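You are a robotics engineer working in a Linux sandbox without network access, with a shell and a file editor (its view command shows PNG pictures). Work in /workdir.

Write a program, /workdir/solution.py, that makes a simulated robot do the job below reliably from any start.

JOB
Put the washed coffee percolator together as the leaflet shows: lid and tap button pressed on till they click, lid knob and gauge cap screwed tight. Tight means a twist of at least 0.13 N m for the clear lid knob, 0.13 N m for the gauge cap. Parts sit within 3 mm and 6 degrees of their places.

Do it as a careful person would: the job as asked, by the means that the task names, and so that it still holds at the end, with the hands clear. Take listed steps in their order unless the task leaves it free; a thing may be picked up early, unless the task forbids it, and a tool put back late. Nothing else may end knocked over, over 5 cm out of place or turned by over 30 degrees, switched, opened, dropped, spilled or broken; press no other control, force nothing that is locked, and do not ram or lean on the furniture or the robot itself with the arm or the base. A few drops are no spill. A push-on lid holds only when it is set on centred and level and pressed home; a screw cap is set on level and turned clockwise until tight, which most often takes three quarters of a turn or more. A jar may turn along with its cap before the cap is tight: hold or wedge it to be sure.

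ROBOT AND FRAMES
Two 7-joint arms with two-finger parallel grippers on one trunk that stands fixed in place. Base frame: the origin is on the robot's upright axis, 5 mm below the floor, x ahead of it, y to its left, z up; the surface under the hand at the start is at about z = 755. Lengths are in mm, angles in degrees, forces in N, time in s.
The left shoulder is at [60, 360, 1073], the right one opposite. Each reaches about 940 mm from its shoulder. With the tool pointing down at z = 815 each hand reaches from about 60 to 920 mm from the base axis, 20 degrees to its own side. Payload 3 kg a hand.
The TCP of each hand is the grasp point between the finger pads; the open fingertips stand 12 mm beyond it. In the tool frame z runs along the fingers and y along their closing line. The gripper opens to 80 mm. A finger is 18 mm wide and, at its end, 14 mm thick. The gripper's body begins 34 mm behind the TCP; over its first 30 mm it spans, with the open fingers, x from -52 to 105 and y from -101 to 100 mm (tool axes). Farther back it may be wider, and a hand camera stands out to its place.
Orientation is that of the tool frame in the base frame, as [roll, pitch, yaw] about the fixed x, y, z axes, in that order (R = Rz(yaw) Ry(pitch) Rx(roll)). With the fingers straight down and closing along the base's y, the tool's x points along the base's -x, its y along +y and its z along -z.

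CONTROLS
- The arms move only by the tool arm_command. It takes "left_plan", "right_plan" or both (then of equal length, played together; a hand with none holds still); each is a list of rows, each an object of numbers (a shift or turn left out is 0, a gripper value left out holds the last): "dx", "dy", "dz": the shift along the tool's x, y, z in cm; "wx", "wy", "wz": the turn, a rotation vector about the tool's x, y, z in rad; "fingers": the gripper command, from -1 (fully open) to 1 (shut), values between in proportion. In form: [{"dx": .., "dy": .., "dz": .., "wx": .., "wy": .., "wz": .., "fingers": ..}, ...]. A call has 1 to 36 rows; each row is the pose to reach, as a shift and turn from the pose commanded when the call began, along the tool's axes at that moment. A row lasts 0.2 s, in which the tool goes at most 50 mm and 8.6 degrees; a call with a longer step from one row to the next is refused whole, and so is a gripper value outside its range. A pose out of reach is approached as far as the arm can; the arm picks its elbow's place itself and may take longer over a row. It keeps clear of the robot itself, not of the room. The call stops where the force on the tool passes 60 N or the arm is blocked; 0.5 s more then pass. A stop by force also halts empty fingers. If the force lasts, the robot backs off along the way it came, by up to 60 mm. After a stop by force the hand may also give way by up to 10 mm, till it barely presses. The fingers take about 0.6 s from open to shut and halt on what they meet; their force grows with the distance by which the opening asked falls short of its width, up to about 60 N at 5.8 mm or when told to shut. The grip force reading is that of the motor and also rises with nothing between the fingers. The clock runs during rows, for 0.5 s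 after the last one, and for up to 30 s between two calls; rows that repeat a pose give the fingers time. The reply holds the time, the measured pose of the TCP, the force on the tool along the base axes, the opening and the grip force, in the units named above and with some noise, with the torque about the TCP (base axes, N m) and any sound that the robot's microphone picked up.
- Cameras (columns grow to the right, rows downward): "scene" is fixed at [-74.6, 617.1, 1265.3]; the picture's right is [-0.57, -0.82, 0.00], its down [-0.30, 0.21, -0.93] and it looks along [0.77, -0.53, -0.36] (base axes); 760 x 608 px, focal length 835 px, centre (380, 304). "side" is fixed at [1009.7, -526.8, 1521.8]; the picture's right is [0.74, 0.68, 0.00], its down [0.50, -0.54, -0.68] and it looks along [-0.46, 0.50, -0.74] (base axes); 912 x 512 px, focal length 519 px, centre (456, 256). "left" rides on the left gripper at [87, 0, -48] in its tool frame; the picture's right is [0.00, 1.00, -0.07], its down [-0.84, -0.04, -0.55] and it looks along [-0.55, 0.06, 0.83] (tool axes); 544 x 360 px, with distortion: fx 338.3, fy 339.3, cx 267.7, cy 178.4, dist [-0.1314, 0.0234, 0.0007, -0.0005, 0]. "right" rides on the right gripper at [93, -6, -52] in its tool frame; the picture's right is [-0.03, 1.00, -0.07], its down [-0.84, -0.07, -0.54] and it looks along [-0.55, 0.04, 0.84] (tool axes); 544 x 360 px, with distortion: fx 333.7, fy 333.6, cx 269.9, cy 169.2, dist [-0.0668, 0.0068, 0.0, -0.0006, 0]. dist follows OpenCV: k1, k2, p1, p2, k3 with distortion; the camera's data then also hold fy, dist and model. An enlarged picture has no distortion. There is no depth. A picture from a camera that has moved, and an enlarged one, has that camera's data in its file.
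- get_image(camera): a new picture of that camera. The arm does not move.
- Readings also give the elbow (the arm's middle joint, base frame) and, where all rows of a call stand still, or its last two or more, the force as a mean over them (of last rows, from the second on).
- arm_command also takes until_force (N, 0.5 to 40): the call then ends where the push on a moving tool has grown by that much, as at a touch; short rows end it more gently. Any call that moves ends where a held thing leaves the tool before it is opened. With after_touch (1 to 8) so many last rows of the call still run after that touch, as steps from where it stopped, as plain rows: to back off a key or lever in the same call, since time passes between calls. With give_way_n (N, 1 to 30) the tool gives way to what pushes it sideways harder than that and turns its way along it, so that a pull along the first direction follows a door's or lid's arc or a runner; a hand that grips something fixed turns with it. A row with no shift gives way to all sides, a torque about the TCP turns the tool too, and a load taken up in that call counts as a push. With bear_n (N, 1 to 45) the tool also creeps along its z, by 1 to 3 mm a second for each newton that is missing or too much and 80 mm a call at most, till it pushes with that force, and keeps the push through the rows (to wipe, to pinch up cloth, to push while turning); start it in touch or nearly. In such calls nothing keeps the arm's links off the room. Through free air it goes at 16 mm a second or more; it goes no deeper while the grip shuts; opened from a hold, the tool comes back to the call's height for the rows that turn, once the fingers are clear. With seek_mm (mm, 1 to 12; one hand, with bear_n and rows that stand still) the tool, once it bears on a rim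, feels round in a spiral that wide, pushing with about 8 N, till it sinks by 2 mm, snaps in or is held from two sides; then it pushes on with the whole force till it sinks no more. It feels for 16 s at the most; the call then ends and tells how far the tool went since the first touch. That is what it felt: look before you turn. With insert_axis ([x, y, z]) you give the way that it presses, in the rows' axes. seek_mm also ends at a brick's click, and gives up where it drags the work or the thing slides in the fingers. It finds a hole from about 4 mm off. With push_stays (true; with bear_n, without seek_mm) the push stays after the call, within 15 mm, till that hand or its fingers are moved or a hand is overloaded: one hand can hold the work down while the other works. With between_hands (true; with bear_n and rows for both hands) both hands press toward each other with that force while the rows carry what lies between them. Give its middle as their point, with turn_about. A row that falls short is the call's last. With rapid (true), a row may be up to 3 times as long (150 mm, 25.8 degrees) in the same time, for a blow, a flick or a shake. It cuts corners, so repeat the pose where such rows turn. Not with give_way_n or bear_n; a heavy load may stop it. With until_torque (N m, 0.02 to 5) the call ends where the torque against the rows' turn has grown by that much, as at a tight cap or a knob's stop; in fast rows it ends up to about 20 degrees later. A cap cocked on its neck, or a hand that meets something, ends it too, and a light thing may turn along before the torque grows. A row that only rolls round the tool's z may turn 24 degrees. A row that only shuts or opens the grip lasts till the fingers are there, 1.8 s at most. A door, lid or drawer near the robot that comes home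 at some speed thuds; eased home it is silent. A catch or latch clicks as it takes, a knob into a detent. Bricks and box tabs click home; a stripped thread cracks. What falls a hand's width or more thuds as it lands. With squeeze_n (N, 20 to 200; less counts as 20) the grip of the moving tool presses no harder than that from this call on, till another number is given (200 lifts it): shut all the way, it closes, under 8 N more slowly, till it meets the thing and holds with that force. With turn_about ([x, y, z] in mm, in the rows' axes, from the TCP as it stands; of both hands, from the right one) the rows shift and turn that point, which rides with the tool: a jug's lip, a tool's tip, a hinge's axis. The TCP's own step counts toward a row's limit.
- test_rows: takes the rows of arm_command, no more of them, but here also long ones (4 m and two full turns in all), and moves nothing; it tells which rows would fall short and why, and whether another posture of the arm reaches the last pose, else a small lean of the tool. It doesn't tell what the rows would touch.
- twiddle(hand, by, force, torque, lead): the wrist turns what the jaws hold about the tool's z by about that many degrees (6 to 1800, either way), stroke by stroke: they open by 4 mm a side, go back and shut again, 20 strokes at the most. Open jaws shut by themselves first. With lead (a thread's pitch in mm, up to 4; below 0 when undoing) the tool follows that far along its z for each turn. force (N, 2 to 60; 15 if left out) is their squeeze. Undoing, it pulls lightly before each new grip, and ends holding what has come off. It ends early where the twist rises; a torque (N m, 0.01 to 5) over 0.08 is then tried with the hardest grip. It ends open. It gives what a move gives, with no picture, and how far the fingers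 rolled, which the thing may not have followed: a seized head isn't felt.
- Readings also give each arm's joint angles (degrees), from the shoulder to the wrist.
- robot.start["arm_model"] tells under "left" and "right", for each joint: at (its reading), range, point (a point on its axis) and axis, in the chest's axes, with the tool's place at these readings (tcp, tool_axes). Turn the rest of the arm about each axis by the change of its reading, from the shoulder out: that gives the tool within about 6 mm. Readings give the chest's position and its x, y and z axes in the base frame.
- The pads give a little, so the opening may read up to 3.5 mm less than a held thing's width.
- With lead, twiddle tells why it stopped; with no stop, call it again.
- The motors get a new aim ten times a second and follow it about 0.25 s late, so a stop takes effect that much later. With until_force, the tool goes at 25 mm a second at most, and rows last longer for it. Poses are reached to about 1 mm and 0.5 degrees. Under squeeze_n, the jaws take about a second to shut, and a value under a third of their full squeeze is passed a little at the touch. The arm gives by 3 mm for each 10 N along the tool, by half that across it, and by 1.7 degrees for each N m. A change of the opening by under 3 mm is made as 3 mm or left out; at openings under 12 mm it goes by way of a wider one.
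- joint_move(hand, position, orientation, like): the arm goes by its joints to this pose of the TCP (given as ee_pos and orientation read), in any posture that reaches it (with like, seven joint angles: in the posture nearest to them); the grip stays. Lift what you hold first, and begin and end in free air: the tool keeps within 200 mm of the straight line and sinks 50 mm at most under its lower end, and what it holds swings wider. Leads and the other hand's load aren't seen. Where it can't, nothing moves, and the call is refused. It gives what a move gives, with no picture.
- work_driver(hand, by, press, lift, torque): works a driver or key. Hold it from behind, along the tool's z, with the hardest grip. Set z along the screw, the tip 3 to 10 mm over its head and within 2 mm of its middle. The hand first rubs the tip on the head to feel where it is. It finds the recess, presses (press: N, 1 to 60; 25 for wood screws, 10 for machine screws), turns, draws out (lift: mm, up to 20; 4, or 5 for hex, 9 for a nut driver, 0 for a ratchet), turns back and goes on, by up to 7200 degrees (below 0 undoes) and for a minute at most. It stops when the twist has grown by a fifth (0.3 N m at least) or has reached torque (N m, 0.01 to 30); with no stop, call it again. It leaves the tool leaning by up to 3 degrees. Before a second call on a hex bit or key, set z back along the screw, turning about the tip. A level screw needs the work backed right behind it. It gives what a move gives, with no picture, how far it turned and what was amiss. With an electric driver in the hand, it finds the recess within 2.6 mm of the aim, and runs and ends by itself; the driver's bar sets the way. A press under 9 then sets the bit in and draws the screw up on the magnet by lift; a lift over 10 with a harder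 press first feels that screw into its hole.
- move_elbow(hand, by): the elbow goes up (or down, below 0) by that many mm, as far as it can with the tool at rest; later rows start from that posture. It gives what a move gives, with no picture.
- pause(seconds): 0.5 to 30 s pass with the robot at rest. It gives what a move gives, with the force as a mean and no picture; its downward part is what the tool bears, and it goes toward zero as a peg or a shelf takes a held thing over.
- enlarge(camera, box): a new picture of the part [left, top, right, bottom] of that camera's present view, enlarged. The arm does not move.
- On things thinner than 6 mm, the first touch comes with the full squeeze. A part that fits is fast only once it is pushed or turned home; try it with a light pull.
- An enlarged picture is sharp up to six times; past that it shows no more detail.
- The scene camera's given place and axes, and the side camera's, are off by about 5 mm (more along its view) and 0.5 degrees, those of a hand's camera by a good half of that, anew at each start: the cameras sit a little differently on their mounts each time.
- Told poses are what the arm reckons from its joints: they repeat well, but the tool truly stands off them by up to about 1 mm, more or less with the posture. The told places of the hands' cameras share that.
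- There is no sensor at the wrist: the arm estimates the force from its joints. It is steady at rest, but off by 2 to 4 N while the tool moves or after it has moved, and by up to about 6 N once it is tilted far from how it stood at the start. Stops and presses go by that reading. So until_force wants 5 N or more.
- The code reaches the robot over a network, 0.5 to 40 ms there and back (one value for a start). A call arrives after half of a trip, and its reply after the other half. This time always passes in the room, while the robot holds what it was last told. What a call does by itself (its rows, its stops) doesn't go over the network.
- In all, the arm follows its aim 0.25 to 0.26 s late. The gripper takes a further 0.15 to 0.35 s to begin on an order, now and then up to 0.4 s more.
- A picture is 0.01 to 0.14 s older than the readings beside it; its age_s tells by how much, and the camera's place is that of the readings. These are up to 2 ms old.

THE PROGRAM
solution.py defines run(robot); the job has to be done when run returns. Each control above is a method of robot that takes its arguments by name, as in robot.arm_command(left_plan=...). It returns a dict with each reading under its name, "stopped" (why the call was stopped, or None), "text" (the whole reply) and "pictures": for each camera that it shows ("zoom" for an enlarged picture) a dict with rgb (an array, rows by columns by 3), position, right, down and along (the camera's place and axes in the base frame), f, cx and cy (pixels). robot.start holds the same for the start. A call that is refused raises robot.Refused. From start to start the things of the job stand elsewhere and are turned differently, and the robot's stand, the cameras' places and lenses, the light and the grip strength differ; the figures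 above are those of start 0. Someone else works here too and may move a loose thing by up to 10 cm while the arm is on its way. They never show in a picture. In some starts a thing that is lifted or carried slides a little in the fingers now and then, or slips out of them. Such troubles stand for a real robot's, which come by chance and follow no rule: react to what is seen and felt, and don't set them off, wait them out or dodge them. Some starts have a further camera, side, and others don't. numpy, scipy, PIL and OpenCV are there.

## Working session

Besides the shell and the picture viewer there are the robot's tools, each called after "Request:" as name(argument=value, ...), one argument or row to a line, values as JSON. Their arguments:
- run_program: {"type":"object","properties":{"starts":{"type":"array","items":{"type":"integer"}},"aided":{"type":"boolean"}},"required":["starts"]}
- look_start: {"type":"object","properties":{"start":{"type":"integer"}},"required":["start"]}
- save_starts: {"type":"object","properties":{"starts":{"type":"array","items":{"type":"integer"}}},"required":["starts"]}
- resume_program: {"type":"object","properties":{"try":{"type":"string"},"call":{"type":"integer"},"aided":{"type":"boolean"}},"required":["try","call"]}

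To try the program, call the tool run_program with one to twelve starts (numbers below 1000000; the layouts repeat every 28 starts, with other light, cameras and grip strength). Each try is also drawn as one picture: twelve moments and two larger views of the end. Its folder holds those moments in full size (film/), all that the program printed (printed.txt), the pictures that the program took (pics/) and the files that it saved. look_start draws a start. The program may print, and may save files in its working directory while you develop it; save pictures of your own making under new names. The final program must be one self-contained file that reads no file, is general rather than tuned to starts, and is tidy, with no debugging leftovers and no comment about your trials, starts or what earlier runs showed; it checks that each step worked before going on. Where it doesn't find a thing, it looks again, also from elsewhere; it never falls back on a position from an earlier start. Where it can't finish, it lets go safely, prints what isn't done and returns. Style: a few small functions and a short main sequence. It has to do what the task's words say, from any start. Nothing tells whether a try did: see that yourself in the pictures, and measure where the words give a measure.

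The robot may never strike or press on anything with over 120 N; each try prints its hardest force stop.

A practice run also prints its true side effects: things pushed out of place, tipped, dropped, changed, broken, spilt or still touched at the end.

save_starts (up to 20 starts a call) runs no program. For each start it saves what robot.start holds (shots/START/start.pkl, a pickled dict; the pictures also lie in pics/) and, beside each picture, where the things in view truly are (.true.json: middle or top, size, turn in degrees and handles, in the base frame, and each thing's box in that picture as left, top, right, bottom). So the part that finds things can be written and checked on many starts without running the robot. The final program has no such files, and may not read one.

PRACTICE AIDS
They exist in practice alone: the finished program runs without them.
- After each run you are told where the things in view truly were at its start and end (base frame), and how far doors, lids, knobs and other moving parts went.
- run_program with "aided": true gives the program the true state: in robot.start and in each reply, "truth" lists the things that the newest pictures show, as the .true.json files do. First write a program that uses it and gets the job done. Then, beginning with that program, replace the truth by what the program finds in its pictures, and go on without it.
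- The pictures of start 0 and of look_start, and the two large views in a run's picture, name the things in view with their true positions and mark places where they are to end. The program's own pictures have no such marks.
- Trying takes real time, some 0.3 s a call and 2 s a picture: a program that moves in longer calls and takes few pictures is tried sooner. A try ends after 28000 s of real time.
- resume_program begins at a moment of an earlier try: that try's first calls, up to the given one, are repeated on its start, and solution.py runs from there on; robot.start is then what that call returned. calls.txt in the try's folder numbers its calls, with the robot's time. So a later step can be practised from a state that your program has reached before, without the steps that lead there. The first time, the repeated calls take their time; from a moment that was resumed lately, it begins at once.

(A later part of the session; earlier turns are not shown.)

```bash
cd /workdir; cat src/e_bench.py src/f_plan.py
```

```text
# ------------------------------------------------------------------ the work place

class Bench:
    """The hands, and what is known of the pot, the loose parts and what stands round them."""

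    def __init__(self, robot):
        self.hands = [Hand(robot, side) for side in ("left", "right")]
        self.pot, self.leaflet, self.trays = np.eye(4), None, []
        self.fitted, self.loose, self.surveys = [], {}, 0

    @property
    def scale(self):
        return norm(self.pot[:3, 0])

    @property
    def top(self):
        """The shape by which the pot shows from above."""
        return COVER if any(part.shape is LID for part in self.fitted) else RIM

    def place(self, part, height):
        return self.pot @ frame(part.site + height * UP, turn(bearing(part.site) * UP))

    def percolator(self):
        """Clouds of points on the outside of the percolator, as far as it is built."""
        return ([apply(self.pot, cloud) for cloud in POT]
                + [apply(self.place(part, part.seat), part.shape.cloud) for part in self.fitted[5:]])

    def obstacles(self, but=None):
        rims = [np.linspace(a, b, 60) for corners in self.trays for a, b in zip(corners, np.roll(corners, 1, 0))]
        loose = [apply(pose, shape.cloud) for shape, pose in self.loose.items() if shape is not but]
        return np.vstack([*self.percolator(), self.leaflet, *rims, *loose])

    def park(self, but=None):
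        """Take the hands out of the way, with their cameras on the pot."""
        for hand in sorted(self.hands, key=lambda hand: -hand.at[2]):
            pose = hand.aimed(apply(self.pot, 170 * UP), 55, 15, 480)
            if hand is not but and norm(pose[:3, 3] - hand.at) > 10:
                hand.move(pose)


def find_pot(bench):
    """Find the pot from afar."""
    for x, y in (380, 230), (470, 280), (320, 280):
        for hand in bench.hands:
            hand.move(frame([x, y * hand.sign, 1250], attitude(-28 * hand.sign, 7)))
        views = [hand.look() for hand in bench.hands]
        pot, spots = frame(axes=bench.pot[:3, :3]), grid(range(350, 900, 5), range(-280, 281, 5), range(720, 785, 6))
        scores = sweep(views, BODY if bench.top is RIM else COVER, pot, spots).mean(0)
        bench.pot, found = fit(views, bench.top, shifted(pot, spots[scores.argmax()]), [6, 6, 6])
        if found.mean() > .3:
            return views
    raise Trouble("the pot is not to be seen")


def calibrate(bench):
    """Learn from the pot's rim how the cameras sit on the hands, and the pot's exact place and size."""
    rim, pots, views = apply(bench.pot, RIM.middle), [], []

    def unknowns(x):
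        pot = frame(rim + 10 * x[:3], np.eye(3) * (1 + .03 * x[3])) @ frame(-RIM.middle)
        return pot, frame(3 * x[4:7], turn(.4 * x[7:]))

    def scene(x):
        pot, mount = unknowns(x)
        return [(view, RIM, inv(view.given @ mount) @ pot) for view in views if view.hand is hand]

    bench.park()
    for hand in bench.hands:
        for aim in ((-20, 0, 230), (20, 30, 220), (30, 0, 300, (.3 * hand.sign, -.2)), (30, -12, 180),
                    (90, 0, 230, (-.25 * hand.sign, 0))):
            hand.move(hand.aimed(rim, *aim))
            views.append(hand.look(rim, 115))
        bench.park()
        views.append(hand.look(rim - 40 * UP, 150))
        x, found = adjust(scene, np.zeros(10), 10)
        need(found.mean() > .45, "the pot's rim does not show well")
        pot, hand.mount = unknowns(x)
        pots.append(pot)
    bench.pot = np.mean(pots, 0)
    for hand, pot in zip(bench.hands, pots):
        hand.bias = apply(bench.pot, RIM.middle) - apply(pot, RIM.middle)
        hand.note(hand.reply)
    return views


def find_front(bench, views):
    """Turn the pot's frame so that the tap and the gauge lie where the views show them."""
    turns = np.array([turn(angle * UP) for angle in np.arange(0, 360, .5)])
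    scores = sum(sweep(views, shape, bench.pot, turns @ bench.pot[:3, :3] @ site).mean(0)
                 for shape, site in ((GAUGE, AT_GAUGE), (TAP, AT_TAP)))
    bench.pot = bench.pot @ frame(axes=turns[scores.argmax()])


def check_pot(bench):
    """Park the hands and see where the pot stands now."""
    for _ in range(2):
        bench.park()
        views = [hand.look(apply(bench.pot, 150 * UP), 150) for hand in bench.hands]
        pot, found = fit(views, bench.top, bench.pot, [4, 4, 0])
        if found.mean() > .35:
            bench.pot = pot
            return find_front(bench, views)
        find_pot(bench)
    raise Trouble("the pot does not show well")


def find_leaflet(bench, views):
    """Find the leaflet's stand, which overhangs the table behind the pot, by its front edge."""
    edge, spots = grid([0], range(-170, 171, 10), [0], [0], [1], [0], [0]), grid(range(70, 330), [0], [151])
    poses = [frame(bench.pot[:3, 3], turn(angle * UP)) for angle in np.arange(-14, 14, .5)]
    scores = np.array([np.mean([view.match(edge, pose, spots) for view in views], 0) for pose in poses])
    pose, spot = np.unravel_index(scores.argmax(), scores.shape)
    bench.leaflet = apply(shifted(poses[pose], spots[spot]), LEAFLET)


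def find_trays(bench, views):
    """Find the corners of the green trays' rims."""
    corner = bench.pot[:3, 3] + [-360, -560, 12]
    spots = corner + 2 * grid(range(380), range(560), [0])
    green = np.sort([view.colours(spots) @ GREEN for view in views], 0)[-2].reshape(380, -1)
    mask = cv2.morphologyEx(np.uint8(green > .6 * np.percentile(green, 90)), cv2.MORPH_OPEN, np.ones((5, 5)))
    mask = cv2.morphologyEx(mask, cv2.MORPH_CLOSE, np.ones((45, 1)), borderValue=0)
    patches = cv2.findContours(mask, cv2.RETR_EXTERNAL, cv2.CHAIN_APPROX_SIMPLE)[0]
    bench.trays = [corner + cv2.boxPoints(cv2.minAreaRect(patch)) @ [2 * Y, 2 * X]
                   for patch in patches if cv2.contourArea(patch) > 9000]


def rate(stations, shape, pose, shifts):
    """How well a shape shows from the two stations that see it best, for each shift of its pose."""
    scores = np.sort([sweep(views, shape, pose, shifts).max(0) for views in stations], 0)[-2:].mean(0)
    if shape in TINTS:
        spots = shifts[:, None] + apply(pose, shape.middle + 9 * np.array([X, Y, -X, -Y]))
        tint = np.max([view.colours(spots).mean(1) @ TINTS[shape] for views in stations for view in views], 0)
        scores *= tint.clip(.3, 1)
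    return scores


def rate_alone(stations, shape, pose, shifts):
    """The same, less what also shows beyond the shape's ends, as the long edges of trays and tables do."""
    beyond = 145 * pose[:3, 2]
    scores = rate(stations, shape, pose, np.vstack([shifts, shifts + beyond, shifts - beyond])).reshape(3, -1)
    return scores[0] - scores[1:].max(0).clip(0) * (tilt(pose) > 45)


def search(bench, stations, shape, tilts):
    """The best place for a shape that rests at one of these tilts, with its score."""
    long, candidates = shape.height > 100, []
    for slant in tilts:
        lying = slant % 180 > 0
        coarse = [views[:1] if lying and long else views[1:] for views in stations]
        pitch = 4 if lying and long else 2
        spots = bench.pot[:3, 3] + grid(range(-300, 320, pitch), range(-500, 501, pitch), [4])
        for swing in range(0, 360, 5 if long else 24) if lying else [0]:
            axes = bench.scale * turn(swing * UP) @ turn(slant * Y)
            pose = frame(-axes @ shape.middle * [1, 1, 0] - (shape.cloud @ axes[2]).min() * UP, axes)
            if lying and not swing:
                middles = spots + apply(pose, shape.middle)
                spots = spots[np.max([views[0].colours(middles) @ GREEN for views in stations], 0) < .07]
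            near = spots[np.argsort(rate(coarse, shape, pose, spots))[-100:]]
            scores = rate_alone(coarse, shape, pose, near)
            candidates += [(scores[i], shifted(pose, near[i])) for i in peaks(scores, near, 2 if lying else 5)]
    results = [(0, None)]
    for _, pose in sorted(candidates, key=first)[-20:]:
        views = [view for views in stations for view in views[1:] if view.shown(apply(pose, shape.cloud)) > .2]
        if views:
            pose, found = fit(views, shape, pose, [1.5, 1.5, 2.5, 5, 5, 5])
            results.append((rate_alone([s[1:] for s in stations], shape, pose, np.zeros((1, 3)))[0] * found.max(), pose))
    return max(results, key=first)


def survey(bench, wanted):
    """Look over both sides of the table, from new places each time, and find the loose things."""
    stations = []
    ahead, aside, inward = [(0, 235, 10), (-50, 250, 35), (40, 130, -10), (20, 320, 20)][bench.surveys % 4]
    bench.surveys += 1
    bench.park()
    for hand in bench.hands:
        for aim in (inward, -10, 520), (inward + 70, -8, 450):
            hand.move(hand.aimed(bench.pot[:3, 3] + [ahead, aside * hand.sign, 0], *aim))
            stations.append([hand.look(), *map(hand.zoom, grid([.275, .725], [.275, .725]), [.275] * 4)])
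        bench.park()
    views = sum(stations, [])
    for view, cloud in product(views, [*bench.percolator(), bench.leaflet]):
        view.cover(cloud)
    if len(bench.trays) < 2:
        find_trays(bench, [station[0] for station in stations])
    bench.loose = {}
    for shape in LID, STEM, BASKET, SPREADER, TUBE, BUTTON, KNOB, COLLAR, CAP, SOCKET, SPRING:
        if any(part.shape is shape for part in bench.fitted):
            continue
        score, pose = search(bench, stations, shape, [0])
        if shape is wanted.shape and score < .15:
            score, pose = max((score, pose), search(bench, stations, shape, wanted.tilts), key=first)
        if score > .05:
            bench.loose[shape] = pose
            for view in views:
                view.cover(apply(pose, shape.cloud))


# ------------------------------------------------------------------ planning

# Opposite corners of boxes in the tool frame: the gripper's body, camera, wrist and plug, and a shut finger.
GRIPPER = np.array([[(-52, -101, -100), (32, 101, -34)], [(32, -30, -100), (106, 30, -48)],
                    [(-50, -50, -300), (50, 50, -100)], [(0, 0, -145), (75, 75, -105)]])
FINGER = np.array([[(-9.5, 0, -4), (9.5, 14, 12)], [(-10, 0, -34), (10, 22, -4)]])
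SLOPES = np.array([(0, 0, 1), (-.25, 0, 1), (-.6, 0, 1), (0, .3, 1), (0, -.3, 1)])
PLAY, HOVER = 14, 30
Plan = namedtuple("Plan", "risk hand way")


def droop(lean, along, across):
    """How far below the grasp point a corner of the leaning tool lies."""
    return along * np.cos(np.radians(lean)) + across * abs(np.sin(np.radians(lean)))


def around(pose, held):
    """Tool poses all round a part's axis, with the part at pose and, in the tool's frame, at held."""
    return [pose @ frame(axes=turn(angle * UP)) @ inv(held) for angle in range(0, 360, 15)]


def grasps(bench, part, pose, lean):
    height = max(part.grip * bench.scale, droop(lean, 12, 9.5) + 1.5)
    return around(pose, inv(frame(height * UP, attitude(180, lean))) @ frame(axes=bench.scale * np.eye(3)))


def strain(hand, pose):
    """How near a tool pose comes to the arm's limits; about 1 at them."""
    yaw, lean, roll = hand.angles(pose)
    wound = (yaw - hand.easy_yaw(pose)) / 150
    return (np.exp(min(hand.stretch(pose) - 10, 99) / 6) + wound ** 10 + .1 * wound ** 2
            + (lean / 50) ** 2 + (lean / 72) ** 12 + (roll / 30) ** 2)


def plan(bench, hand, tools, opening, load=None, rise=HOVER):
    """The safest of these tool poses, with a way from it straight up by rise and then on into free air.

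    load is the shape and pose of a part that is in the fingers on that way.
    """
    shape, pose = load or (None, None)
    points = bench.obstacles(but=shape)
    points = np.float32(points[norm((points - tools[0][:3, 3])[:, :2], axis=1) < 260].T)
    finger = FINGER + opening / 2 * Y
    boxes = np.vstack([GRIPPER, finger, finger * [1, -1, 1]])
    middles, halves = boxes.mean(1), np.float32(abs(boxes[:, 1] - boxes[:, 0]) / 2)
    summit, plans = np.vstack(bench.percolator())[:, 2].max(), []
    for tool, slope in product(tools, SLOPES):
        axes, at = tool[:3, :3], tool[:3, 3]
        drops = halves @ abs(axes[2]) - middles @ axes[2]
        lowest = min(at[2] - drops.max() - 25, apply(pose, shape.cloud)[:, 2].min() if load else np.inf)
        lifts = rise * UP + np.linspace(0, max(summit + 25 - lowest - rise, 2) * slope, 7)
        way = [tool, shifted(tool, lifts[0]), shifted(tool, lifts[-1])]
        risk = max(strain(hand, way[0]), strain(hand, way[2])) + .1 * norm(slope[:2])
        gaps = [at[2] - drops[:4].max() - bench.pot[2, 3] - 3]
        if risk < 9:
            centres = np.float32(((at + np.vstack([0 * UP, lifts])) @ axes)[:, None] + middles)
            x, y, z = (abs(row - centres[..., k, None]) - halves[:, k, None]
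                       for k, row in enumerate(np.float32(axes.T) @ points))
            clear = np.maximum(np.maximum(x, y), z).min((1, 2))
            gaps += [clear[0], clear[1:].min()]
            if load and tilt(pose) < 30:
                x, y, z = points[:, None] - np.float32(apply(pose, shape.middle) + lifts).T[..., None]
                gaps.append(np.maximum(np.hypot(x, y) - shape.radius, abs(z) - shape.height / 2).min())
        plans.append(Plan(risk + 1e4 * (risk >= 9) + np.exp(-np.clip(gaps, -20, None) / 4).sum(), hand, way))
    return min(plans, key=first)


def plan_insertion(bench, hand, part, held):
    """The way down to where a held part rests, or to where the gripper's body nears the pot's rim."""
    pose = bench.place(part, part.rest - 3)
    tool = pose @ inv(held)
    if part.mark is not TAP:
        short = apply(bench.pot, RIM.middle)[2] + 6 + droop(hand.angles(tool)[1], -34, 32) - tool[2, 3]
        pose = shifted(pose, max(short, 0) * UP)
    return plan(bench, hand, around(pose, held), part.width + PLAY, (part.shape, pose),
                bench.place(part, part.mouth + 25)[2, 3] - pose[2, 3])


def plan_setting_down(bench, hand, part, held):
    """The way down to a free place on a tray where a held part can stand."""
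    need(bench.trays, "no tray is to be seen")
    shares = grid(*[np.linspace(.1, .9, 25)] * 2)
    spots = np.vstack([a + shares @ [b - a, d - a] for a, b, _, d in bench.trays]) - 7 * UP
    room = KDTree(bench.obstacles(but=part.shape)[:, :2]).query(spots[:, :2])[0]
    best = peaks(room - 50 * ((spots[:, 1] - bench.pot[1, 3]) * hand.sign < 0), spots, 3, 60)
    poses = [frame(spot, bench.pot[:3, :3]) for spot in spots[best]]
    return min((plan(bench, hand, around(pose, held), part.width + PLAY, (part.shape, pose)) for pose in poses),
               key=first)


def plan_pick(bench, part, choices, plan_next):
    """The hand and the grasp, out of lists of choices, that are safest both for picking and for what follows."""
    pose, plans = bench.loose[part.shape], []
    picks = [plan(bench, hand, tools, part.width + PLAY, (part.shape, pose))
             for hand, tools in product(bench.hands, choices)]
    for risk, hand, way in sorted(picks, key=first):
        if not plans or risk < min(map(first, plans)):
            plans.append(Plan(risk + plan_next(bench, hand, part, inv(way[0]) @ pose).risk, hand, way))
    best = min(plans, key=first)
    need(best.risk < 15, f"the {part.name} cannot be reached safely")
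    return best
```

```bash
cd /workdir; cat src/g_work.py; cat dev/dbg2.py; cat dev/mk.sh
```

```text
# ------------------------------------------------------------------ handling

def close_up(hand, shape, pose):
    return hand.look(apply(pose, shape.middle), max(55, shape.radius + 20))


def take_hold(hand, way, part, pose, squeeze):
    """Come down on a part, looking for it on the way, and grip it. Returns its pose in the tool's frame."""
    hand.open(part.width + PLAY)
    hand.enter(way)
    climb, views = (way[2] - way[1])[:3, 3], []
    for height in 65, 0:
        hand.move(shifted(way[1], climb * min(1, height / climb[2])), step=30)
        views.append(close_up(hand, part.shape, pose))
    seen, found = fit(views, part.shape, pose, [3, 3, 2, 2, 2])
    need(found.mean() > .3, f"the {part.name} is not where it was seen")
    tool = seen @ inv(pose) @ way[0]
    hand.move(shifted(tool, (HOVER - 3) * UP))
    touched = hand.feel(tool)
    need(hand.at[2] < tool[2, 3] + 2, f"something is in the way of the {part.name}")
    hand.settle(shifted(tool, 2 * touched * UP))
    hand.shut(squeeze)
    need(abs(hand.width + 1.5 - part.width) < 5, f"the fingers missed the {part.name}")
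    held = inv(hand.pose) @ seen
    return shifted(held, -held[1, 3] * Y)


def pick(bench, part, choices, plan_next, squeeze):
    _, hand, way = plan_pick(bench, part, choices, plan_next)
    hand.load = part, take_hold(hand, way, part, bench.loose[part.shape], squeeze)
    del bench.loose[part.shape]
    hand.leave()
    return hand


def see_load(hand):
    """See how the part sits in the fingers now. Returns its pose."""
    part, held = hand.load
    need(hand.width > part.width - 7, f"the {part.name} slipped out")
    pose = hand.pose @ held
    views = [close_up(hand, part.shape, pose)]
    swung = [hand.pose @ frame(axes=turn(angle * Y)) @ held for angle in (0, -5, 5, -10, 10)]
    fits = [fit(views, part.shape, start, [1.2, .3, 3, .5, 2], about=hand.pose) for start in swung]
    pose, found = fits[np.argmax([found[0] + .05 * (k == 0) for k, (_, found) in enumerate(fits)])]
    need(found[0] > .2, f"the {part.name} has shifted in the fingers")
    hand.load = part, inv(hand.pose) @ pose
    return pose


def upright_at(hand, base):
    """The tool pose at which the part in the fingers stands upright on the point base."""
    pose = hand.pose @ hand.load[1]
    return frame(base, between(pose[:3, 2], UP)) @ frame(-pose[:3, 3]) @ hand.pose


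def release(hand):
    hand.load = None
    hand.open(hand.width + 12)
    hand.leave()


def set_down(bench, hand):
    """Stand the part in the fingers on a tray."""
    part, held = hand.load
    way = plan_setting_down(bench, hand, part, held).way
    pose = way[0] @ held
    hand.enter(way)
    hand.move(way[1], step=30)
    with suppress(Trouble):
        see_load(hand)
    hand.move(upright_at(hand, pose[:3, 3] + 15 * UP))
    hand.feel(upright_at(hand, pose[:3, 3] - 3 * UP))
    bench.loose[part.shape] = pose
    release(hand)


def stand_up(bench, part):
    """Take a part that has fallen over with leaning fingers, swing it upright and set it down."""
    pose, choices = bench.loose[part.shape], []
    floor = apply(pose, part.shape.cloud)[:, 2].min()
    for back, flip, lean in product((20, 35, 50), (0, 180), (-45, -35, -25, 24)):
        point = apply(pose, max(part.shape.height - back, part.shape.height / 2) * UP)
        point[2] = max(point[2] - 8, floor + 1.5) + droop(lean, 12, 9.5)
        choices.append([frame(point, attitude(bearing(pose[:3, 2]) + flip, lean))])
    set_down(bench, pick(bench, part, choices, plan_setting_down, 60))


def insert(bench, part):
    """Fetch a part that stands upright and put it on or into the pot."""
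    choices = [grasps(bench, part, bench.loose[part.shape], lean) for lean in (0, 12, 23, 34)]
    hand = pick(bench, part, choices, plan_insertion, 40)
    way = plan_insertion(bench, hand, *hand.load).way
    end = (way[0] @ hand.load[1])[2, 3]
    hand.enter(way)
    for nudge in 0, 0, 1.5, -1.5:
        hand.move(way[1], step=30)
        pose, site = see_load(hand), bench.place(part, 0)
        view = close_up(hand, part.mark, site)
        view.cover(apply(pose, part.shape.cloud))
        site, found = fit([view], part.mark, site, [1.5, 1.5, 0])
        need(found[0] > .25, f"the place for the {part.name} does not show")
        aim = site[:3, 3] * [1, 1, 0] + nudge * heading(hand.angles(hand.pose)[0])
        hand.settle(upright_at(hand, aim + bench.place(part, part.mouth + 5)[2, 3] * UP))
        goal = upright_at(hand, aim + end * UP)
        hand.feel(shifted(goal, max(0, way[0][2, 3] - 3 - goal[2, 3]) * UP))
        if (hand.pose @ hand.load[1])[2, 3] < end + 6:
            return release(hand)
    raise Trouble(f"the {part.name} does not go on")


def steady(bench, hand):
    """Hold the pot by the handle on the hand's side."""
    outward = -hand.sign * unit(bench.pot[:3, 1])
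    point = apply(bench.pot, 176 * UP) + 92 * bench.scale * outward
    way = plan(bench, hand, [frame(point, attitude(bearing(-outward), lean)) for lean in (52, 60)], 74).way
    hand.open(74)
    hand.enter(way)
    hand.move(way[1], step=30)
    need(not hand.feel(way[0]), "something is in the way of the pot's handle")
    hand.settle(way[0])
    hand.shut(40)
    need(hand.width > 40, "the fingers missed the pot's handle")


def screw(hand, stroke):
    """Turn what the fingers hold, stroke by stroke, till it resists twice running with well over the twist asked."""
    for _ in range(1800 // stroke):
        start = hand.angles(hand.pose)[0]
        if hand.twist(stroke, 18, stroke * .007, until_torque=.3) and hand.twist(10, 2, until_torque=.3):
            return
        hand.open(hand.width + 11)
        hand.twist(hand.angles(hand.pose)[0] - start, 22)
        hand.shut(50)
    raise Trouble("the thread does not get tight")


def press(hand):
    """Push what the fingers hold straight down, firmly."""
    hand.command([{}] * 15, bear_n=45, insert_axis=(-hand.pose[2, :3]).tolist())


def fasten(bench, part):
    """Press or screw home a part that has been set on, while the other hand steadies the pot."""
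    pose, screwed = bench.place(part, part.rest), part.fastening == "screw"
    stroke = screwed * (60 if part.mark is GAUGE else 180)
    tools = [tool for lean in ([0] if screwed else [0, 23, 34]) for tool in grasps(bench, part, pose, lean)]
    tools = tools[:1] if part.mark is GAUGE else tools
    _, hand, way = min((plan(bench, hand, tools, part.width + PLAY) for hand in bench.hands), key=first)
    helper, = (other for other in bench.hands if other is not hand)
    if part.shape is not LID:
        steady(bench, helper)
    take_hold(hand, [tool @ frame(axes=turn(-stroke / 2 * UP)) for tool in way], part, pose, 50)
    if screwed:
        screw(hand, stroke)
    else:
        press(hand)
    release(hand)
    release(helper)


def turn_pot(bench):
    """Turn the pot by its rim, in short arcs, till its tap faces the robot."""
    for _ in range(8):
        off = wrap(180 - bearing(bench.pot[:3, 0]))
        if abs(off) < 30:
            return
        arc = [bench.pot @ frame(axes=turn(angle * UP)) @ inv(bench.pot)
               for angle in np.linspace(0, np.clip(off, -85, 85), 24)]
        plans = []
        for hand, side, lean in product(bench.hands, (-1, 1), (0, 20)):
            held = inv(frame(apply(bench.pot, 203 * UP) + 66.6 * bench.scale * side * Y, attitude(0, lean))) @ bench.pot
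            tools = sorted(around(bench.pot, held), key=lambda tool: sum(strain(hand, a @ tool) for a in arc[::4]))
            risk, _, way = plan(bench, hand, tools[:1], 24)
            plans.append(Plan(risk + plan(bench, hand, [arc[-1] @ tools[0]], 24).risk, hand, way))
        _, hand, way = min(plans, key=first)
        hand.open(24)
        hand.enter(way)
        need(not hand.feel(way[0]), "something is in the way of the pot's rim")
        hand.shut(50)
        hand.way = [arc[-1] @ pose for pose in way]
        hand.move(*[step @ way[0] for step in arc])
        release(hand)
        check_pot(bench)
    raise Trouble("the pot does not turn")


# ------------------------------------------------------------------ the job

def shows_at(bench, part, height):
    """Whether a part is seen in its place at that height, by one hand's camera or else the other's."""
    pose = bench.place(part, height)
    middle = apply(pose, part.shape.middle)
    for hand in sorted(bench.hands, key=lambda hand: norm(hand.at - middle)):
        bench.park(but=hand)
        hand.move(hand.aimed(middle, 30, *((-10, 250) if part.mark is RIM else (5, 450 - height))))
        seen, found = fit([close_up(hand, part.shape, pose)], part.shape, pose, [1, 1, 2])
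        if found[0] > .25 and norm(seen[:3, 3] - pose[:3, 3]) < 5:
            return True
    return False


def mount(bench, part, again):
    """One attempt at a step of the leaflet."""
    check_pot(bench)
    turn_pot(bench)
    if not (again and any(shows_at(bench, part, height) for height in {part.rest, part.seat})):
        if again or part.shape not in bench.loose:
            survey(bench, part)
        need(part.shape in bench.loose, f"the {part.name} is not to be seen")
        if tilt(bench.loose[part.shape]) > 30:
            stand_up(bench, part)
        insert(bench, part)
    if part.fastening:
        check_pot(bench)
        fasten(bench, part)
    need(shows_at(bench, part, part.seat), f"the {part.name} does not show in its place")
    bench.fitted.append(part)


def size_up(bench, _again):
    views = find_pot(bench) + calibrate(bench)
    find_front(bench, views)
    find_leaflet(bench, views)


def let_go(bench):
    """Put down what the hands carry, and take them off the work."""
    for hand in sorted(bench.hands, key=lambda hand: -hand.at[2]):
        with suppress(Trouble):
            if hand.load and hand.width > 4:
                hand.leave()
                set_down(bench, hand)
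        with suppress(Trouble):
            release(hand)


def persist(bench, step, *arguments):
    """Do a step, and after trouble let go and try again. Tells whether it worked."""
    for attempt in range(6):
        try:
            step(bench, *arguments, attempt > 0)
            return True
        except Trouble as trouble:
            print(f"Trouble: {trouble}")
            let_go(bench)
    return False


def run(robot):
    bench = Bench(robot)
    if persist(bench, size_up) and all(persist(bench, mount, part) for part in PARTS):
        print("The percolator is put together.")
    else:
        print("Not done:", ", ".join(part.name for part in PARTS[len(bench.fitted):]))


# ---------------- dev instrumentation
import pickle, time, sys, traceback
np.set_printoptions(precision=2, suppress=True, linewidth=200)
TRUTH={}; ST=dict(n=0,t=0,k=0,bench=None); LOG=open('log.txt','w'); FITS=open('fits.pkl','wb')
NM={LID:'percolator lid',STEM:'pump stem',BASKET:'coffee basket',SPREADER:'spreader plate',TUBE:'gauge tube',BUTTON:'tap button',KNOB:'clear lid knob',COLLAR:'brass collar',CAP:'gauge cap',SPRING:'basket spring'}
SN={v:k for k,v in list(globals().items()) if isinstance(v,Shape)}
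def log(*a): print('#%d t%.0f'%(ST['n'],ST['t']),*a,file=LOG,flush=True)
def tr(shape):
    t=TRUTH.get(NM.get(shape)); return '' if not t else 'true %s tilt %s z%s yaw %s'%(t['centre'],t.get('tilt'),t.get('foot_top_z'),t.get('yaw'))
class Spy:
    def __init__(s,robot):
        s.robot=robot; s.start=robot.start; s.Refused=robot.Refused; s.see(robot.start)
    def see(s,r):
        ST['t']=r.get('t',ST['t'])
        for t in r.get('truth') or []: TRUTH[t['name']]=t
    def __getattr__(s,name):
        def call(**k):
            r=getattr(s.robot,name)(**k); ST['n']+=1; s.see(r)
            if name=='arm_command':
                side='left' if 'left_plan' in k else 'right'; o={a:b for a,b in k.items() if 'plan' not in a and a!='insert_axis'}
                ex=[l[:130] for l in r['text'].split('\n') if not l.startswith(('left_','right_','chest','t:','stops so')) and 'joints allow' not in l]
                if o or ex: log('  ',side,o,np.array(r[side+'_ee_pos']),'yaw %.0f'%wrap(r[side+'_orientation'][2]-180),'F',r[side+'_force'],'Tz',r[side+'_ft_torque'][2],'w',r[side+'_gripper_width'],ex or '')
                if 'heard' in r['text'] and 'keys' not in ST: ST['keys']=1; log([(a,b) for a,b in r.items() if not a.startswith(('left','right','truth','text','chest'))])
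            return r
        return call
def pack(v): return dict(rgb=cv2.imencode('.png',v.rgb)[1],f=v.f,centre=v.centre,camera=v.camera,open=cv2.imencode('.png',v.open)[1],side=v.hand.side)
_fit=fit
def fit(views,shape,pose,freedom,about=None):
    p,f=_fit(views,shape,pose,freedom,about); who=sys._getframe(1).f_code.co_name
    if who=='<listcomp>': who=sys._getframe(2).f_code.co_name
    if who not in('search',):
        A=np.eye(3) if about is None else about[:3,:3]
        if who!='see_load' or ST.get('last')!=ST['n']:
            ST['last']=ST['n']; pickle.dump((ST['n'],who,SN[shape],[pack(v) for v in views],pose,freedom,about,p,f),FITS); FITS.flush()
            log(' fit',who,SN[shape],f,'d',(apply(p,shape.middle)-apply(pose,shape.middle))@A,'at',apply(p,shape.middle).round(1),'tilt %.1f'%tilt(p),tr(shape))
    return p,f
def spy(name,after):
    f=globals()[name]
    def g(*a,**k):
        r=f(*a,**k); after(r,*a); return r
    globals()[name]=g
def showplan(tag):
    def a(r,*_):
        if sys._getframe(2).f_code.co_name!='plan_pick': log(' ',tag,r.hand.side,'risk %.2f'%r.risk,r.way[0][:3,3],r.hand.angles(r.way[0]),'up',(r.way[2]-r.way[0])[:3,3].round())
    return a
for n in('plan_pick','plan_insertion','plan_setting_down'): spy(n,showplan(n))
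spy('search',lambda r,b,st,sh,ti: log(' search',SN[sh],'%.2f'%r[0],*([apply(r[1],sh.middle).round(),'tilt %.0f'%tilt(r[1])] if r[1] is not None else []),tr(sh)))
spy('see_load',lambda r,h: log(' load',h.load[1][:3,3],h.load[1][:3,2]))
def potlog(r,b,*_):
    t=TRUTH.get('coffee percolator'); log(' pot',b.pot[:3,3],'S %.3f face %.1f'%(b.scale,bearing(b.pot[:3,0])),*(['true',(np.array(t['centre'])-25.4*b.scale*heading(t['yaw']-90))[:2],t['foot_top_z'][0],wrap(t['yaw']-90)] if t else []))
spy('check_pot',potlog)
_mount=mount
def mount(b,part,again):
    log('==',part.name,'again' if again else '')
    pickle.dump(dict(pot=b.pot,leaflet=b.leaflet[[0,1,2,-1,-2,len(b.leaflet)//2]],trays=b.trays,fitted=len(b.fitted),loose={SN[k]:v for k,v in b.loose.items()},surveys=b.surveys,hands=[(h.mount,h.bias) for h in b.hands]),open('state%d.pkl'%ST['n'],'wb'))
    try: _mount(b,part,again)
    except Trouble as e: log('!! TROUBLE',e,'@',[f.name for f in traceback.extract_tb(e.__traceback__)][2:],tr(part.shape)); raise
    log(' done',tr(part.shape))
_run=run
def run(robot):
    t0=time.process_time(); _run(Spy(robot)); print('t',ST['t'],'calls',ST['n'],'cpu %.0f'%(time.process_time()-t0))
#!/bin/bash
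cd /workdir; cat src/[a-z]_*.py "$@" > solution.py; python3 -m pyflakes solution.py 2>/dev/null; python3 -c "
import os;os.chdir('/tmp');exec(open('/workdir/solution.py').read())"; wc -l solution.py
```

```bash
cd /workdir; cut -c1-230 runs/015_start0/log.txt | head -130
```

```text
#4 t5  fit find_pot RIM [0.44 0.34] d [ 0.77 -1.42 -0.34] at [670.8   8.6 952.3] tilt 0.0 
#30 t39 == pump stem 
#32 t39  fit check_pot RIM [0.76 0.78] d [0.05 0.21 0.  ] at [666.8  13.4 955. ] tilt 0.0 
#32 t39  pot [666.77  13.38 754.95] S 0.959 face 167.0 true [666.73  13.52] 755.0 167.0
#58 t58  search LID 0.30 [ 775. -224.  778.] tilt 1 true [775.0, -223.0, 776.0] tilt 0 z[760.0, 792.0] yaw -179.0
#58 t58  search STEM 0.34 [598. 339. 838.] tilt 0 true [598.0, 340.0, 838.0] tilt 0 z[761.0, 916.0] yaw 171.0
#58 t58  search BASKET 0.30 [626. 245. 781.] tilt 0 true [626.0, 245.0, 781.0] tilt 0 z[761.0, 802.0] yaw -14.0
#58 t58  search SPREADER 0.52 [755. 349. 768.] tilt 0 true [755.0, 350.0, 769.0] tilt 0 z[761.0, 777.0] yaw -16.0
#58 t58  search TUBE 0.35 [ 665. -297.  825.] tilt 0 true [666.0, -297.0, 823.0] tilt 0 z[760.0, 887.0] yaw 17.0
#58 t58  search BUTTON 0.50 [ 631. -288.  772.] tilt 2 true [632.0, -287.0, 771.0] tilt 0 z[760.0, 781.0] yaw 14.0
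#58 t58  search KNOB 0.41 [ 641. -217.  773.] tilt 20 true [641.0, -216.0, 774.0] tilt 0 z[760.0, 788.0] yaw -79.0
#58 t58  search COLLAR 0.47 [724. 252. 764.] tilt 1 true [724.0, 253.0, 765.0] tilt 0 z[761.0, 770.0] yaw -82.0
#58 t58  search CAP 0.35 [ 596. -239.  775.] tilt 1 true [596.0, -239.0, 773.0] tilt 0 z[760.0, 786.0] yaw -122.0
#58 t58  search SOCKET 0.35 [ 684. -319.  770.] tilt 1 
#58 t58  search SPRING 0.45 [502. 252. 770.] tilt 2 true [502.0, 253.0, 770.0] tilt 0 z[761.0, 779.0] yaw 120.0
#58 t58   plan_pick left risk 0.01 [598.09 339.73 905.21] [-45.02   0.18  -0.21] up [  0.   0. 220.]
#64 t95  fit take_hold STEM [0.63 0.74] d [-0.15  0.7   0.76] at [597.9 340.1 838.3] tilt 1.4 true [598.0, 340.0, 838.0] tilt 0 z[761.0, 916.0] yaw 171.0
#66 t98    left {'until_force': 6} [596.1 340.9 906. ] yaw -45 F [0.9, -0.4, 2.1] Tz 0.05 w 23.9 
#70 t104    left {'squeeze_n': 40} [596.6 341.4 906. ] yaw -45 F [1.9, 0.3, 0.8] Tz -0.06 w 9.3 
#71 t107   plan_insertion left risk 0.01 [666.19  13.34 939.98] [-73.18   0.06   0.22] up [  0.   0. 186.]
#74 t111  fit see_load STEM [0.68] d [-0.48 -0.72  1.  ] at [ 666.5   13.1 1055.8] tilt 0.6 true [667.0, 13.0, 1057.0] tilt 2 z[978.0, 1135.0] yaw 142.0
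#74 t111  load [ -1.17  -0.51 145.76] [ 0.01  0.   -0.96]
#75 t111  fit insert RIM [0.75] d [ 0.13 -0.22  0.  ] at [666.9  13.2 955. ] tilt 0.0 
#78 t121    left {'until_force': 6} [667.   12.6 943.7] yaw -73 F [0.5, -1.6, 2.3] Tz 0.17 w 9.3 ["stopped in row 24 (left hand): the force on the tool changed by as much as was asked; the commanded pose now lies on the row's lin"
#82 t127  fit shows_at STEM [0.67] d [-0.1   0.46 -0.91] at [666.7  13.8 874.3] tilt 0.0 true [666.0, 15.0, 876.0] tilt 0 z[798.0, 953.0] yaw 141.0
#82 t127  done true [666.0, 15.0, 876.0] tilt 0 z[798.0, 953.0] yaw 141.0
#82 t127 == basket spring 
#85 t130  fit check_pot RIM [0.73 0.76] d [-0.08 -0.15  0.  ] at [666.7  13.2 955. ] tilt 0.0 
#85 t130  pot [666.69  13.24 754.95] S 0.959 face 166.5 true [666.73  13.52] 755.0 167.0
#85 t130   plan_pick left risk 0.25 [501.6  252.25 776.59] [ 0.01  1.88 -1.58] up [  0.   0. 241.]
#91 t139  fit take_hold SPRING [0.57 0.64] d [ 1.86  0.01 -2.95] at [503.7 252.1 767.2] tilt 2.3 true [502.0, 253.0, 770.0] tilt 0 z[761.0, 779.0] yaw 120.0
#93 t143    left {'until_force': 6} [503.5 252.4 774.3] yaw -0 F [1.8, -1.4, 1.3] Tz 0.16 w 31.3 
#96 t147    left {'squeeze_n': 40} [503.3 252.2 774. ] yaw -0 F [0.7, 0.1, 1.8] Tz 0.06 w 15.8 
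#97 t151   plan_insertion left risk 0.23 [666.75  13.15 927.02] [-73.69  -0.07  -0.1 ] up [ 0.  0. 90.]
#100 t155  fit see_load SPRING [0.55] d [ 0.14 -0.43 -1.45] at [666.   13.8 987.5] tilt 1.9 true [666.0, 15.0, 989.0] tilt 2 z[979.0, 999.0] yaw 46.0
#100 t155  load [ 0.53 -0.49 14.17] [-0.03  0.   -0.96]
#101 t155  fit insert RIM [0.52] d [ 0.09 -0.28  0.  ] at [666.8  13.  955. ] tilt 0.0 
#103 t160    left {'until_force': 6} [667.   12.4 924.9] yaw -74 F [1.2, -0.1, 0.3] Tz 0.17 w 15.8 
#107 t165  fit shows_at SPRING [0.54] d [ 0.31  1.63 -1.95] at [667.   14.9 871.7] tilt 0.0 true [666.0, 16.0, 875.0] tilt 0 z[865.0, 884.0] yaw 64.0
#107 t165  done true [666.0, 16.0, 875.0] tilt 0 z[865.0, 884.0] yaw 64.0
#107 t165 == brass collar 
#110 t168  fit check_pot RIM [0.76 0.78] d [-0.18  0.25  0.  ] at [666.5  13.5 955. ] tilt 0.0 
#110 t168  pot [666.52  13.49 754.95] S 0.959 face 167.0 true [666.73  13.52] 755.0 167.0
#110 t168   plan_pick left risk 0.49 [723.99 252.15 773.26] [-15.     0.01  -0.83] up [  0.   0. 244.]
#116 t176  fit take_hold COLLAR [0.74 0.71] d [ 0.65  0.14 -0.26] at [724.6 252.2 764.1] tilt 0.9 true [724.0, 253.0, 765.0] tilt 0 z[761.0, 770.0] yaw -82.0
#118 t180    left {'until_force': 6} [725.  251.9 773.3] yaw -15 F [1.3, 0.6, 1.1] Tz 0.27 w 40.6 
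#122 t185    left {'squeeze_n': 40} [724.2 251.  773. ] yaw -15 F [0.0, -1.1, 1.5] Tz 0.09 w 24.8 
#123 t189   plan_insertion left risk 0.24 [666.47  13.55 927.1 ] [-73.    -0.21   0.13] up [ 0.  0. 90.]
#126 t193  fit see_load COLLAR [0.75] d [ 0.59 -0.46  0.12] at [666.4  15.  981. ] tilt 0.4 true [666.0, 16.0, 982.0] tilt 0 z[978.0, 987.0] yaw -141.0
#126 t193  load [ 0.42 -0.47 13.54] [ 0.01  0.   -0.96]
#127 t193  fit insert RIM [0.49] d [-0.01  0.02  0.  ] at [666.5  13.5 955. ] tilt 0.0 
#131 t199    left {'until_force': 6} [667.6  12.8 927.1] yaw -73 F [-1.4, -0.1, 0.7] Tz 0.11 w 24.5 
#135 t205  fit shows_at COLLAR [0.6] d [ 0.91  0.29 -0.35] at [667.4  13.8 887.7] tilt 0.0 true [667.0, 14.0, 889.0] tilt 0 z[884.0, 893.0] yaw -147.0
#135 t205  done true [667.0, 14.0, 889.0] tilt 0 z[884.0, 893.0] yaw -147.0
#135 t205 == coffee basket 
#138 t208  fit check_pot RIM [0.76 0.78] d [-0.01 -0.18  0.  ] at [666.5  13.3 955. ] tilt 0.0 
#138 t208  pot [666.5   13.31 754.95] S 0.959 face 167.0 true [666.73  13.52] 755.0 167.0
#138 t208   plan_pick left risk 0.10 [625.56 244.97 800.77] [-59.85   0.11   0.06] up [  0.   0. 219.]
#144 t216  fit take_hold BASKET [0.75 0.64] d [-0.7  -0.13 -0.11] at [624.9 244.8 780.5] tilt 0.2 true [625.0, 245.0, 781.0] tilt 0 z[761.0, 802.0] yaw -14.0
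#146 t219    left {'until_force': 6} [624.8 244.5 800.7] yaw -60 F [0.1, 0.3, 1.8] Tz 0.15 w 30.7 
#147 t222    left {'squeeze_n': 40} [624.9 244.6 800.8] yaw -60 F [0.1, 0.3, 1.7] Tz 0.19 w 16.1 
#148 t225   plan_insertion left risk 0.11 [666.58  13.24 930.49] [-72.75  -0.3   -0.08] up [ 0.  0. 90.]
#151 t228  fit see_load BASKET [0.67] d [-0.11 -0.36  0.7 ] at [667.3  13.  996.2] tilt 0.8 true [667.0, 13.0, 997.0] tilt 0 z[976.0, 1018.0] yaw -24.0
#151 t228  load [-0.03 -0.52 41.03] [-0.    0.01 -0.96]
#152 t228  fit insert RIM [0.62] d [ 0.28 -0.26  0.  ] at [666.8  13.  955. ] tilt 0.0 
#156 t236    left {'until_force': 6} [666.8  13.4 934.1] yaw -73 F [0.0, -0.7, 2.3] Tz 0.16 w 16.1 ["stopped in row 15 (left hand): the force on the tool changed by as much as was asked; the commanded pose now lies on the row's li
#160 t242  fit shows_at BASKET [0.69] d [ 0.93 -0.67 -0.28] at [667.4  12.6 912.9] tilt 0.0 true [667.0, 13.0, 914.0] tilt 0 z[893.0, 934.0] yaw -24.0
#160 t242  done true [667.0, 13.0, 914.0] tilt 0 z[893.0, 934.0] yaw -24.0
#160 t242 == spreader plate 
#163 t244  fit check_pot RIM [0.74 0.75] d [0.15 0.08 0.  ] at [666.7  13.4 955. ] tilt 0.0 
#163 t244  pot [666.65  13.38 754.95] S 0.959 face 166.5 true [666.73  13.52] 755.0 167.0
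#163 t244   plan_pick left risk 0.03 [755.19 349.15 776.44] [-30.     0.25   0.26] up [  0.   0. 241.]
#169 t253  fit take_hold SPREADER [0.73 0.71] d [-0.31 -0.35 -0.32] at [754.9 348.8 768.2] tilt 0.4 true [755.0, 349.0, 769.0] tilt 0 z[761.0, 777.0] yaw -16.0
#171 t257    left {'until_force': 6} [754.5 348.9 776.3] yaw -30 F [0.3, -0.6, 1.8] Tz 0.22 w 35.0 
#175 t262    left {'squeeze_n': 40} [754.8 348.3 775.8] yaw -30 F [0.2, 0.2, -0.1] Tz 0.13 w 19.2 
#176 t265   plan_insertion left risk 0.01 [666.7   13.21 946.33] [-73.6   -0.26   0.03] up [ 0.  0. 71.]
#179 t269  fit see_load SPREADER [0.56] d [ 0.2  -0.44  0.19] at [666.9  13.8 984.9] tilt 1.0 true [667.0, 14.0, 986.0] tilt 1 z[976.0, 995.0] yaw -51.0
#179 t269  load [ 0.16 -0.45 16.08] [ 0.02  0.   -0.96]
#180 t269  fit insert RIM [0.58] d [-0.08 -0.21  0.  ] at [666.6  13.2 955. ] tilt 0.0 
#182 t273    left {'until_force': 6} [667.3  12.1 949.6] yaw -73 F [-0.6, 0.9, 3.7] Tz 0.24 w 18.6 
#186 t278  fit shows_at SPREADER [0.76] d [ 0.45 -0.57  0.09] at [667.1  12.8 941.7] tilt 0.0 true [667.0, 13.0, 943.0] tilt 0 z[934.0, 951.0] yaw -51.0
#186 t278  done true [667.0, 13.0, 943.0] tilt 0 z[934.0, 951.0] yaw -51.0
#186 t278 == lid 
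#189 t281  fit check_pot RIM [0.68 0.77] d [-0.07  0.09  0.  ] at [666.6  13.5 955. ] tilt 0.0 
#189 t281  pot [666.58  13.48 754.95] S 0.959 face 166.5 true [666.73  13.52] 755.0 167.0
#189 t281   plan_pick right risk 0.42 [ 774.75 -224.14  786.01] [-0.02 12.76  0.2 ] up [-122.    0.  233.]
#195 t290  fit take_hold LID [0.55 0.46] d [ 1.41  0.72 -2.46] at [ 776.3 -223.4  775.3] tilt 2.5 true [775.0, -223.0, 776.0] tilt 0 z[760.0, 792.0] yaw -179.0
#197 t294    right {'until_force': 6} [ 776.7 -223.7  784.8] yaw 0 F [-1.1, 0.6, 3.5] Tz 0.06 w 54.9 
#201 t299    right {'squeeze_n': 40} [ 776.4 -223.   785.1] yaw 0 F [-1.2, -0.7, 9.7] Tz 0.01 w 38.4 
#202 t303   plan_insertion right risk 0.08 [666.6   13.81 971.66] [76.6  11.88 -0.13] up [ 0.  0. 47.]
#205 t308  fit see_load LID [0.48] d [ 0.55 -0.19  0.14] at [666.7  13.  994.6] tilt 2.6 true [667.0, 13.0, 995.0] tilt 2 z[976.0, 1014.0] yaw -100.0
#205 t308  load [ 6.87 -0.24 24.94] [-0.24  0.   -0.93]
#206 t308  fit insert RIM [0.65] d [ 0.03 -0.29  0.  ] at [666.6  13.2 955. ] tilt 0.0 
#210 t313    right {'until_force': 6} [666.9  14.2 975.3] yaw 77 F [-0.3, 0.2, -0.6] Tz -0.02 w 38.4 ["stopped in row 5 (right hand): the force on the tool changed by as much as was asked; the commanded pose now lies on the row's 
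#215 t319  fit check_pot RIM [0.15 0.18] d [4.21 0.3  0.  ] at [670.8  13.8 955. ] tilt 0.0 
#219 t323  fit find_pot RIM [0.38 0.3 ] d [-0.52 -0.88 -0.67] at [664.5  14.1 961.4] tilt 0.0 
#223 t328  fit check_pot RIM [0.3  0.22] d [2.19 0.9  0.  ] at [666.7  15.  961.4] tilt 0.0 
#227 t332  fit find_pot RIM [0.38 0.3 ] d [-1.2  -1.12 -0.32] at [663.8  13.9 961.7] tilt 0.0 
#227 t332 !! TROUBLE the pot does not show well @ ['g', 'check_pot'] true [667.0, 14.0, 966.0] tilt 0 z[950.0, 981.0] yaw -100.0
#229 t336 == lid again
#233 t339  fit check_pot RIM [0.32 0.23] d [1.93 0.41 0.  ] at [665.7  14.3 961.7] tilt 0.0 
#237 t343  fit find_pot RIM [0.36 0.32] d [-1.29 -1.32 -0.42] at [663.7  13.7 961.6] tilt 0.0 
#241 t347  fit check_pot RIM [0.32 0.23] d [2.66 1.5  0.  ] at [666.4  15.2 961.6] tilt 0.0 
#245 t351  fit find_pot RIM [0.37 0.29] d [-0.82 -0.65 -0.53] at [664.2  14.3 961.5] tilt 0.0 
#245 t351 !! TROUBLE the pot does not show well @ ['g', 'check_pot'] true [667.0, 14.0, 966.0] tilt 0 z[950.0, 981.0] yaw -100.0
#247 t355 == lid again
#251 t358  fit check_pot RIM [0.31 0.22] d [2.32 0.68 0.  ] at [666.5  15.  961.5] tilt 0.0 
#255 t362  fit find_pot RIM [0.37 0.3 ] d [-1.01 -1.14 -0.31] at [664.   13.9 961.7] tilt 0.0 
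#259 t367  fit check_pot RIM [0.32 0.23] d [2.1  1.04 0.  ] at [666.1  14.9 961.7] tilt 0.0 
#263 t371  fit find_pot RIM [0.37 0.3 ] d [-1.61 -1.02 -0.15] at [663.4  14.  961.9] tilt 0.0 
#263 t371 !! TROUBLE the pot does not show well @ ['g', 'check_pot'] true [667.0, 14.0, 966.0] tilt 0 z[950.0, 981.0] yaw -100.0
#265 t374 == lid again
#269 t378  fit check_pot RIM [0.32 0.22] d [2.3  1.01 0.  ] at [665.7  15.  961.9] tilt 0.0 
#273 t382  fit find_pot RIM [0.38 0.29] d [-0.81 -0.62 -0.62] at [664.2  14.4 961.4] tilt 0.0 
#277 t386  fit check_pot RIM [0.3  0.23] d [2.37 0.59 0.  ] at [666.6  15.  961.4] tilt 0.0 
#281 t390  fit find_pot RIM [0.37 0.31] d [-0.77 -0.7  -0.32] at [664.2  14.3 961.7] tilt 0.0 
#281 t390 !! TROUBLE the pot does not show well @ ['g', 'check_pot'] true [667.0, 14.0, 966.0] tilt 0 z[950.0, 981.0] yaw -100.0
#283 t394 == lid again
#287 t397  fit check_pot RIM [0.31 0.22] d [2.18 0.49 0.  ] at [666.4  14.8 961.7] tilt 0.0 
#291 t401  fit find_pot RIM [0.36 0.31] d [-0.69 -0.76 -0.47] at [664.3  14.2 961.6] tilt 0.0 
#295 t406  fit check_pot RIM [0.32 0.23] d [1.66 0.79 0.  ] at [666.   15.  961.6] tilt 0.0 
#299 t410  fit find_pot RIM [0.37 0.31] d [-1.09 -0.89 -0.17] at [663.9  14.1 961.9] tilt 0.0 
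#299 t410 !! TROUBLE the pot does not show well @ ['g', 'check_pot'] true [667.0, 14.0, 966.0] tilt 0 z[950.0, 981.0] yaw -100.0
#301 t412 == lid again
#305 t416  fit check_pot RIM [0.33 0.22] d [1.72 0.84 0.  ] at [665.6  14.9 961.9] tilt 0.0 
#309 t420  fit find_pot RIM [0.38 0.31] d [-0.43 -0.73 -0.62] at [664.6  14.3 961.4] tilt 0.0 
#313 t424  fit check_pot RIM [0.31 0.22] d [1.69 0.88 0.  ] at [666.3  15.2 961.4] tilt 0.0 
#317 t428  fit find_pot RIM [0.38 0.28] d [-0.76 -0.35 -0.79] at [664.2  14.6 961.2] tilt 0.0 
#317 t428 !! TROUBLE the pot does not show well @ ['g', 'check_pot'] true [667.0, 14.0, 966.0] tilt 0 z[950.0, 981.0] yaw -100.0
```

```bash
cd /workdir; cut -c1-260 runs/015_start21/log.txt | head -24; tail -5 runs/015_start21/calls.txt | cut -c1-300
```

```text
#4 t5  fit find_pot RIM [0.62 0.59] d [-0.78  1.24  2.72] at [654.2  81.2 955.3] tilt 0.0 
#30 t39 == pump stem 
#32 t39  fit check_pot RIM [0.81 0.81] d [-0.1  -0.09  0.  ] at [653.7  82.6 956. ] tilt 0.0 
#32 t39  pot [653.69  82.61 748.91] S 0.993 face -166.5 true [653.47  83.1 ] 749.0 -166.0
#58 t59  search LID 0.21 [771. 341. 773.] tilt 3 true [769.0, 342.0, 770.0] tilt 0 z[754.0, 787.0] yaw -112.0
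#58 t59  search STEM 0.28 [ 528. -149.  835.] tilt 0 true [527.0, -149.0, 834.0] tilt 0 z[754.0, 914.0] yaw 50.0
#58 t59  search BASKET 0.33 [ 649. -243.  775.] tilt 0 true [649.0, -243.0, 775.0] tilt 0 z[754.0, 796.0] yaw -91.0
#58 t59  search SPREADER 0.49 [ 746. -138.  763.] tilt 1 true [745.0, -138.0, 762.0] tilt 0 z[754.0, 771.0] yaw 49.0
#58 t59  search TUBE 0.32 [623. 289. 818.] tilt 0 true [622.0, 290.0, 820.0] tilt 0 z[754.0, 885.0] yaw -169.0
#58 t59  search BUTTON 0.49 [550. 356. 766.] tilt 7 true [548.0, 355.0, 765.0] tilt 0 z[754.0, 776.0] yaw -28.0
#58 t59  search KNOB 0.39 [622. 406. 761.] tilt 8 true [622.0, 406.0, 768.0] tilt 0 z[754.0, 783.0] yaw 175.0
#58 t59  search COLLAR 0.55 [ 554. -237.  758.] tilt 1 true [554.0, -237.0, 759.0] tilt 0 z[754.0, 763.0] yaw 2.0
#58 t59  search CAP 0.40 [549. 316. 769.] tilt 1 true [549.0, 315.0, 767.0] tilt 0 z[754.0, 781.0] yaw -165.0
#58 t59  search SOCKET 0.37 [622. 261. 764.] tilt 1 
#58 t59  search SPRING 0.30 [ 758. -253.  764.] tilt 3 true [757.0, -252.0, 763.0] tilt 0 z[754.0, 773.0] yaw 115.0
#58 t59   plan_pick left risk 0.01 [ 527.58 -149.15  904.94] [-90.    -0.25   0.09] up [  0.   0. 226.]
#60 t94    left {} [ 527.4  -85.2 1143.4] yaw -85 F [2.0, 2.9, 1.1] Tz -0.35 w 23.8 ['left hand out of reach, approached as far as the arm can: row 12 (row 12: the arm would meet the other arm; short by 28.0 mm and 2']
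#60 t94 !! TROUBLE the left hand fell short @ ['insert', 'pick', 'take_hold', 'enter', 'move', 'need'] true [527.0, -149.0, 834.0] tilt 0 z[754.0, 914.0] yaw 50.0
#62 t96 == pump stem again
#65 t99  fit check_pot RIM [0.8 0.8] d [-0.12 -0.03  0.  ] at [653.6  82.6 956. ] tilt 0.0 
#65 t99  pot [653.57  82.58 748.91] S 0.993 face -166.5 true [653.47  83.1 ] 749.0 -166.0
#67 t102  fit shows_at STEM [0.07] d [-0.21  0.61  0.08] at [653.4  83.2 873.5] tilt 0.0 true [527.0, -149.0, 834.0] tilt 0 z[754.0, 914.0] yaw 50.0
#70 t108  fit shows_at STEM [0.22] d [-0.32  0.42  0.45] at [653.2  83.  873.9] tilt 0.0 true [527.0, -149.0, 834.0] tilt 0 z[754.0, 914.0] yaw 50.0
#97 t127  search LID 0.25 [771. 340. 771.] tilt 2 true [769.0, 342.0, 770.0] tilt 0 z[754.0, 787.0] yaw -112.0
169 270.9 s arm_command
170 273.4 s arm_command
171 273.4 s enlarge
172 274.8 s arm_command
173 275.7 s arm_command
```

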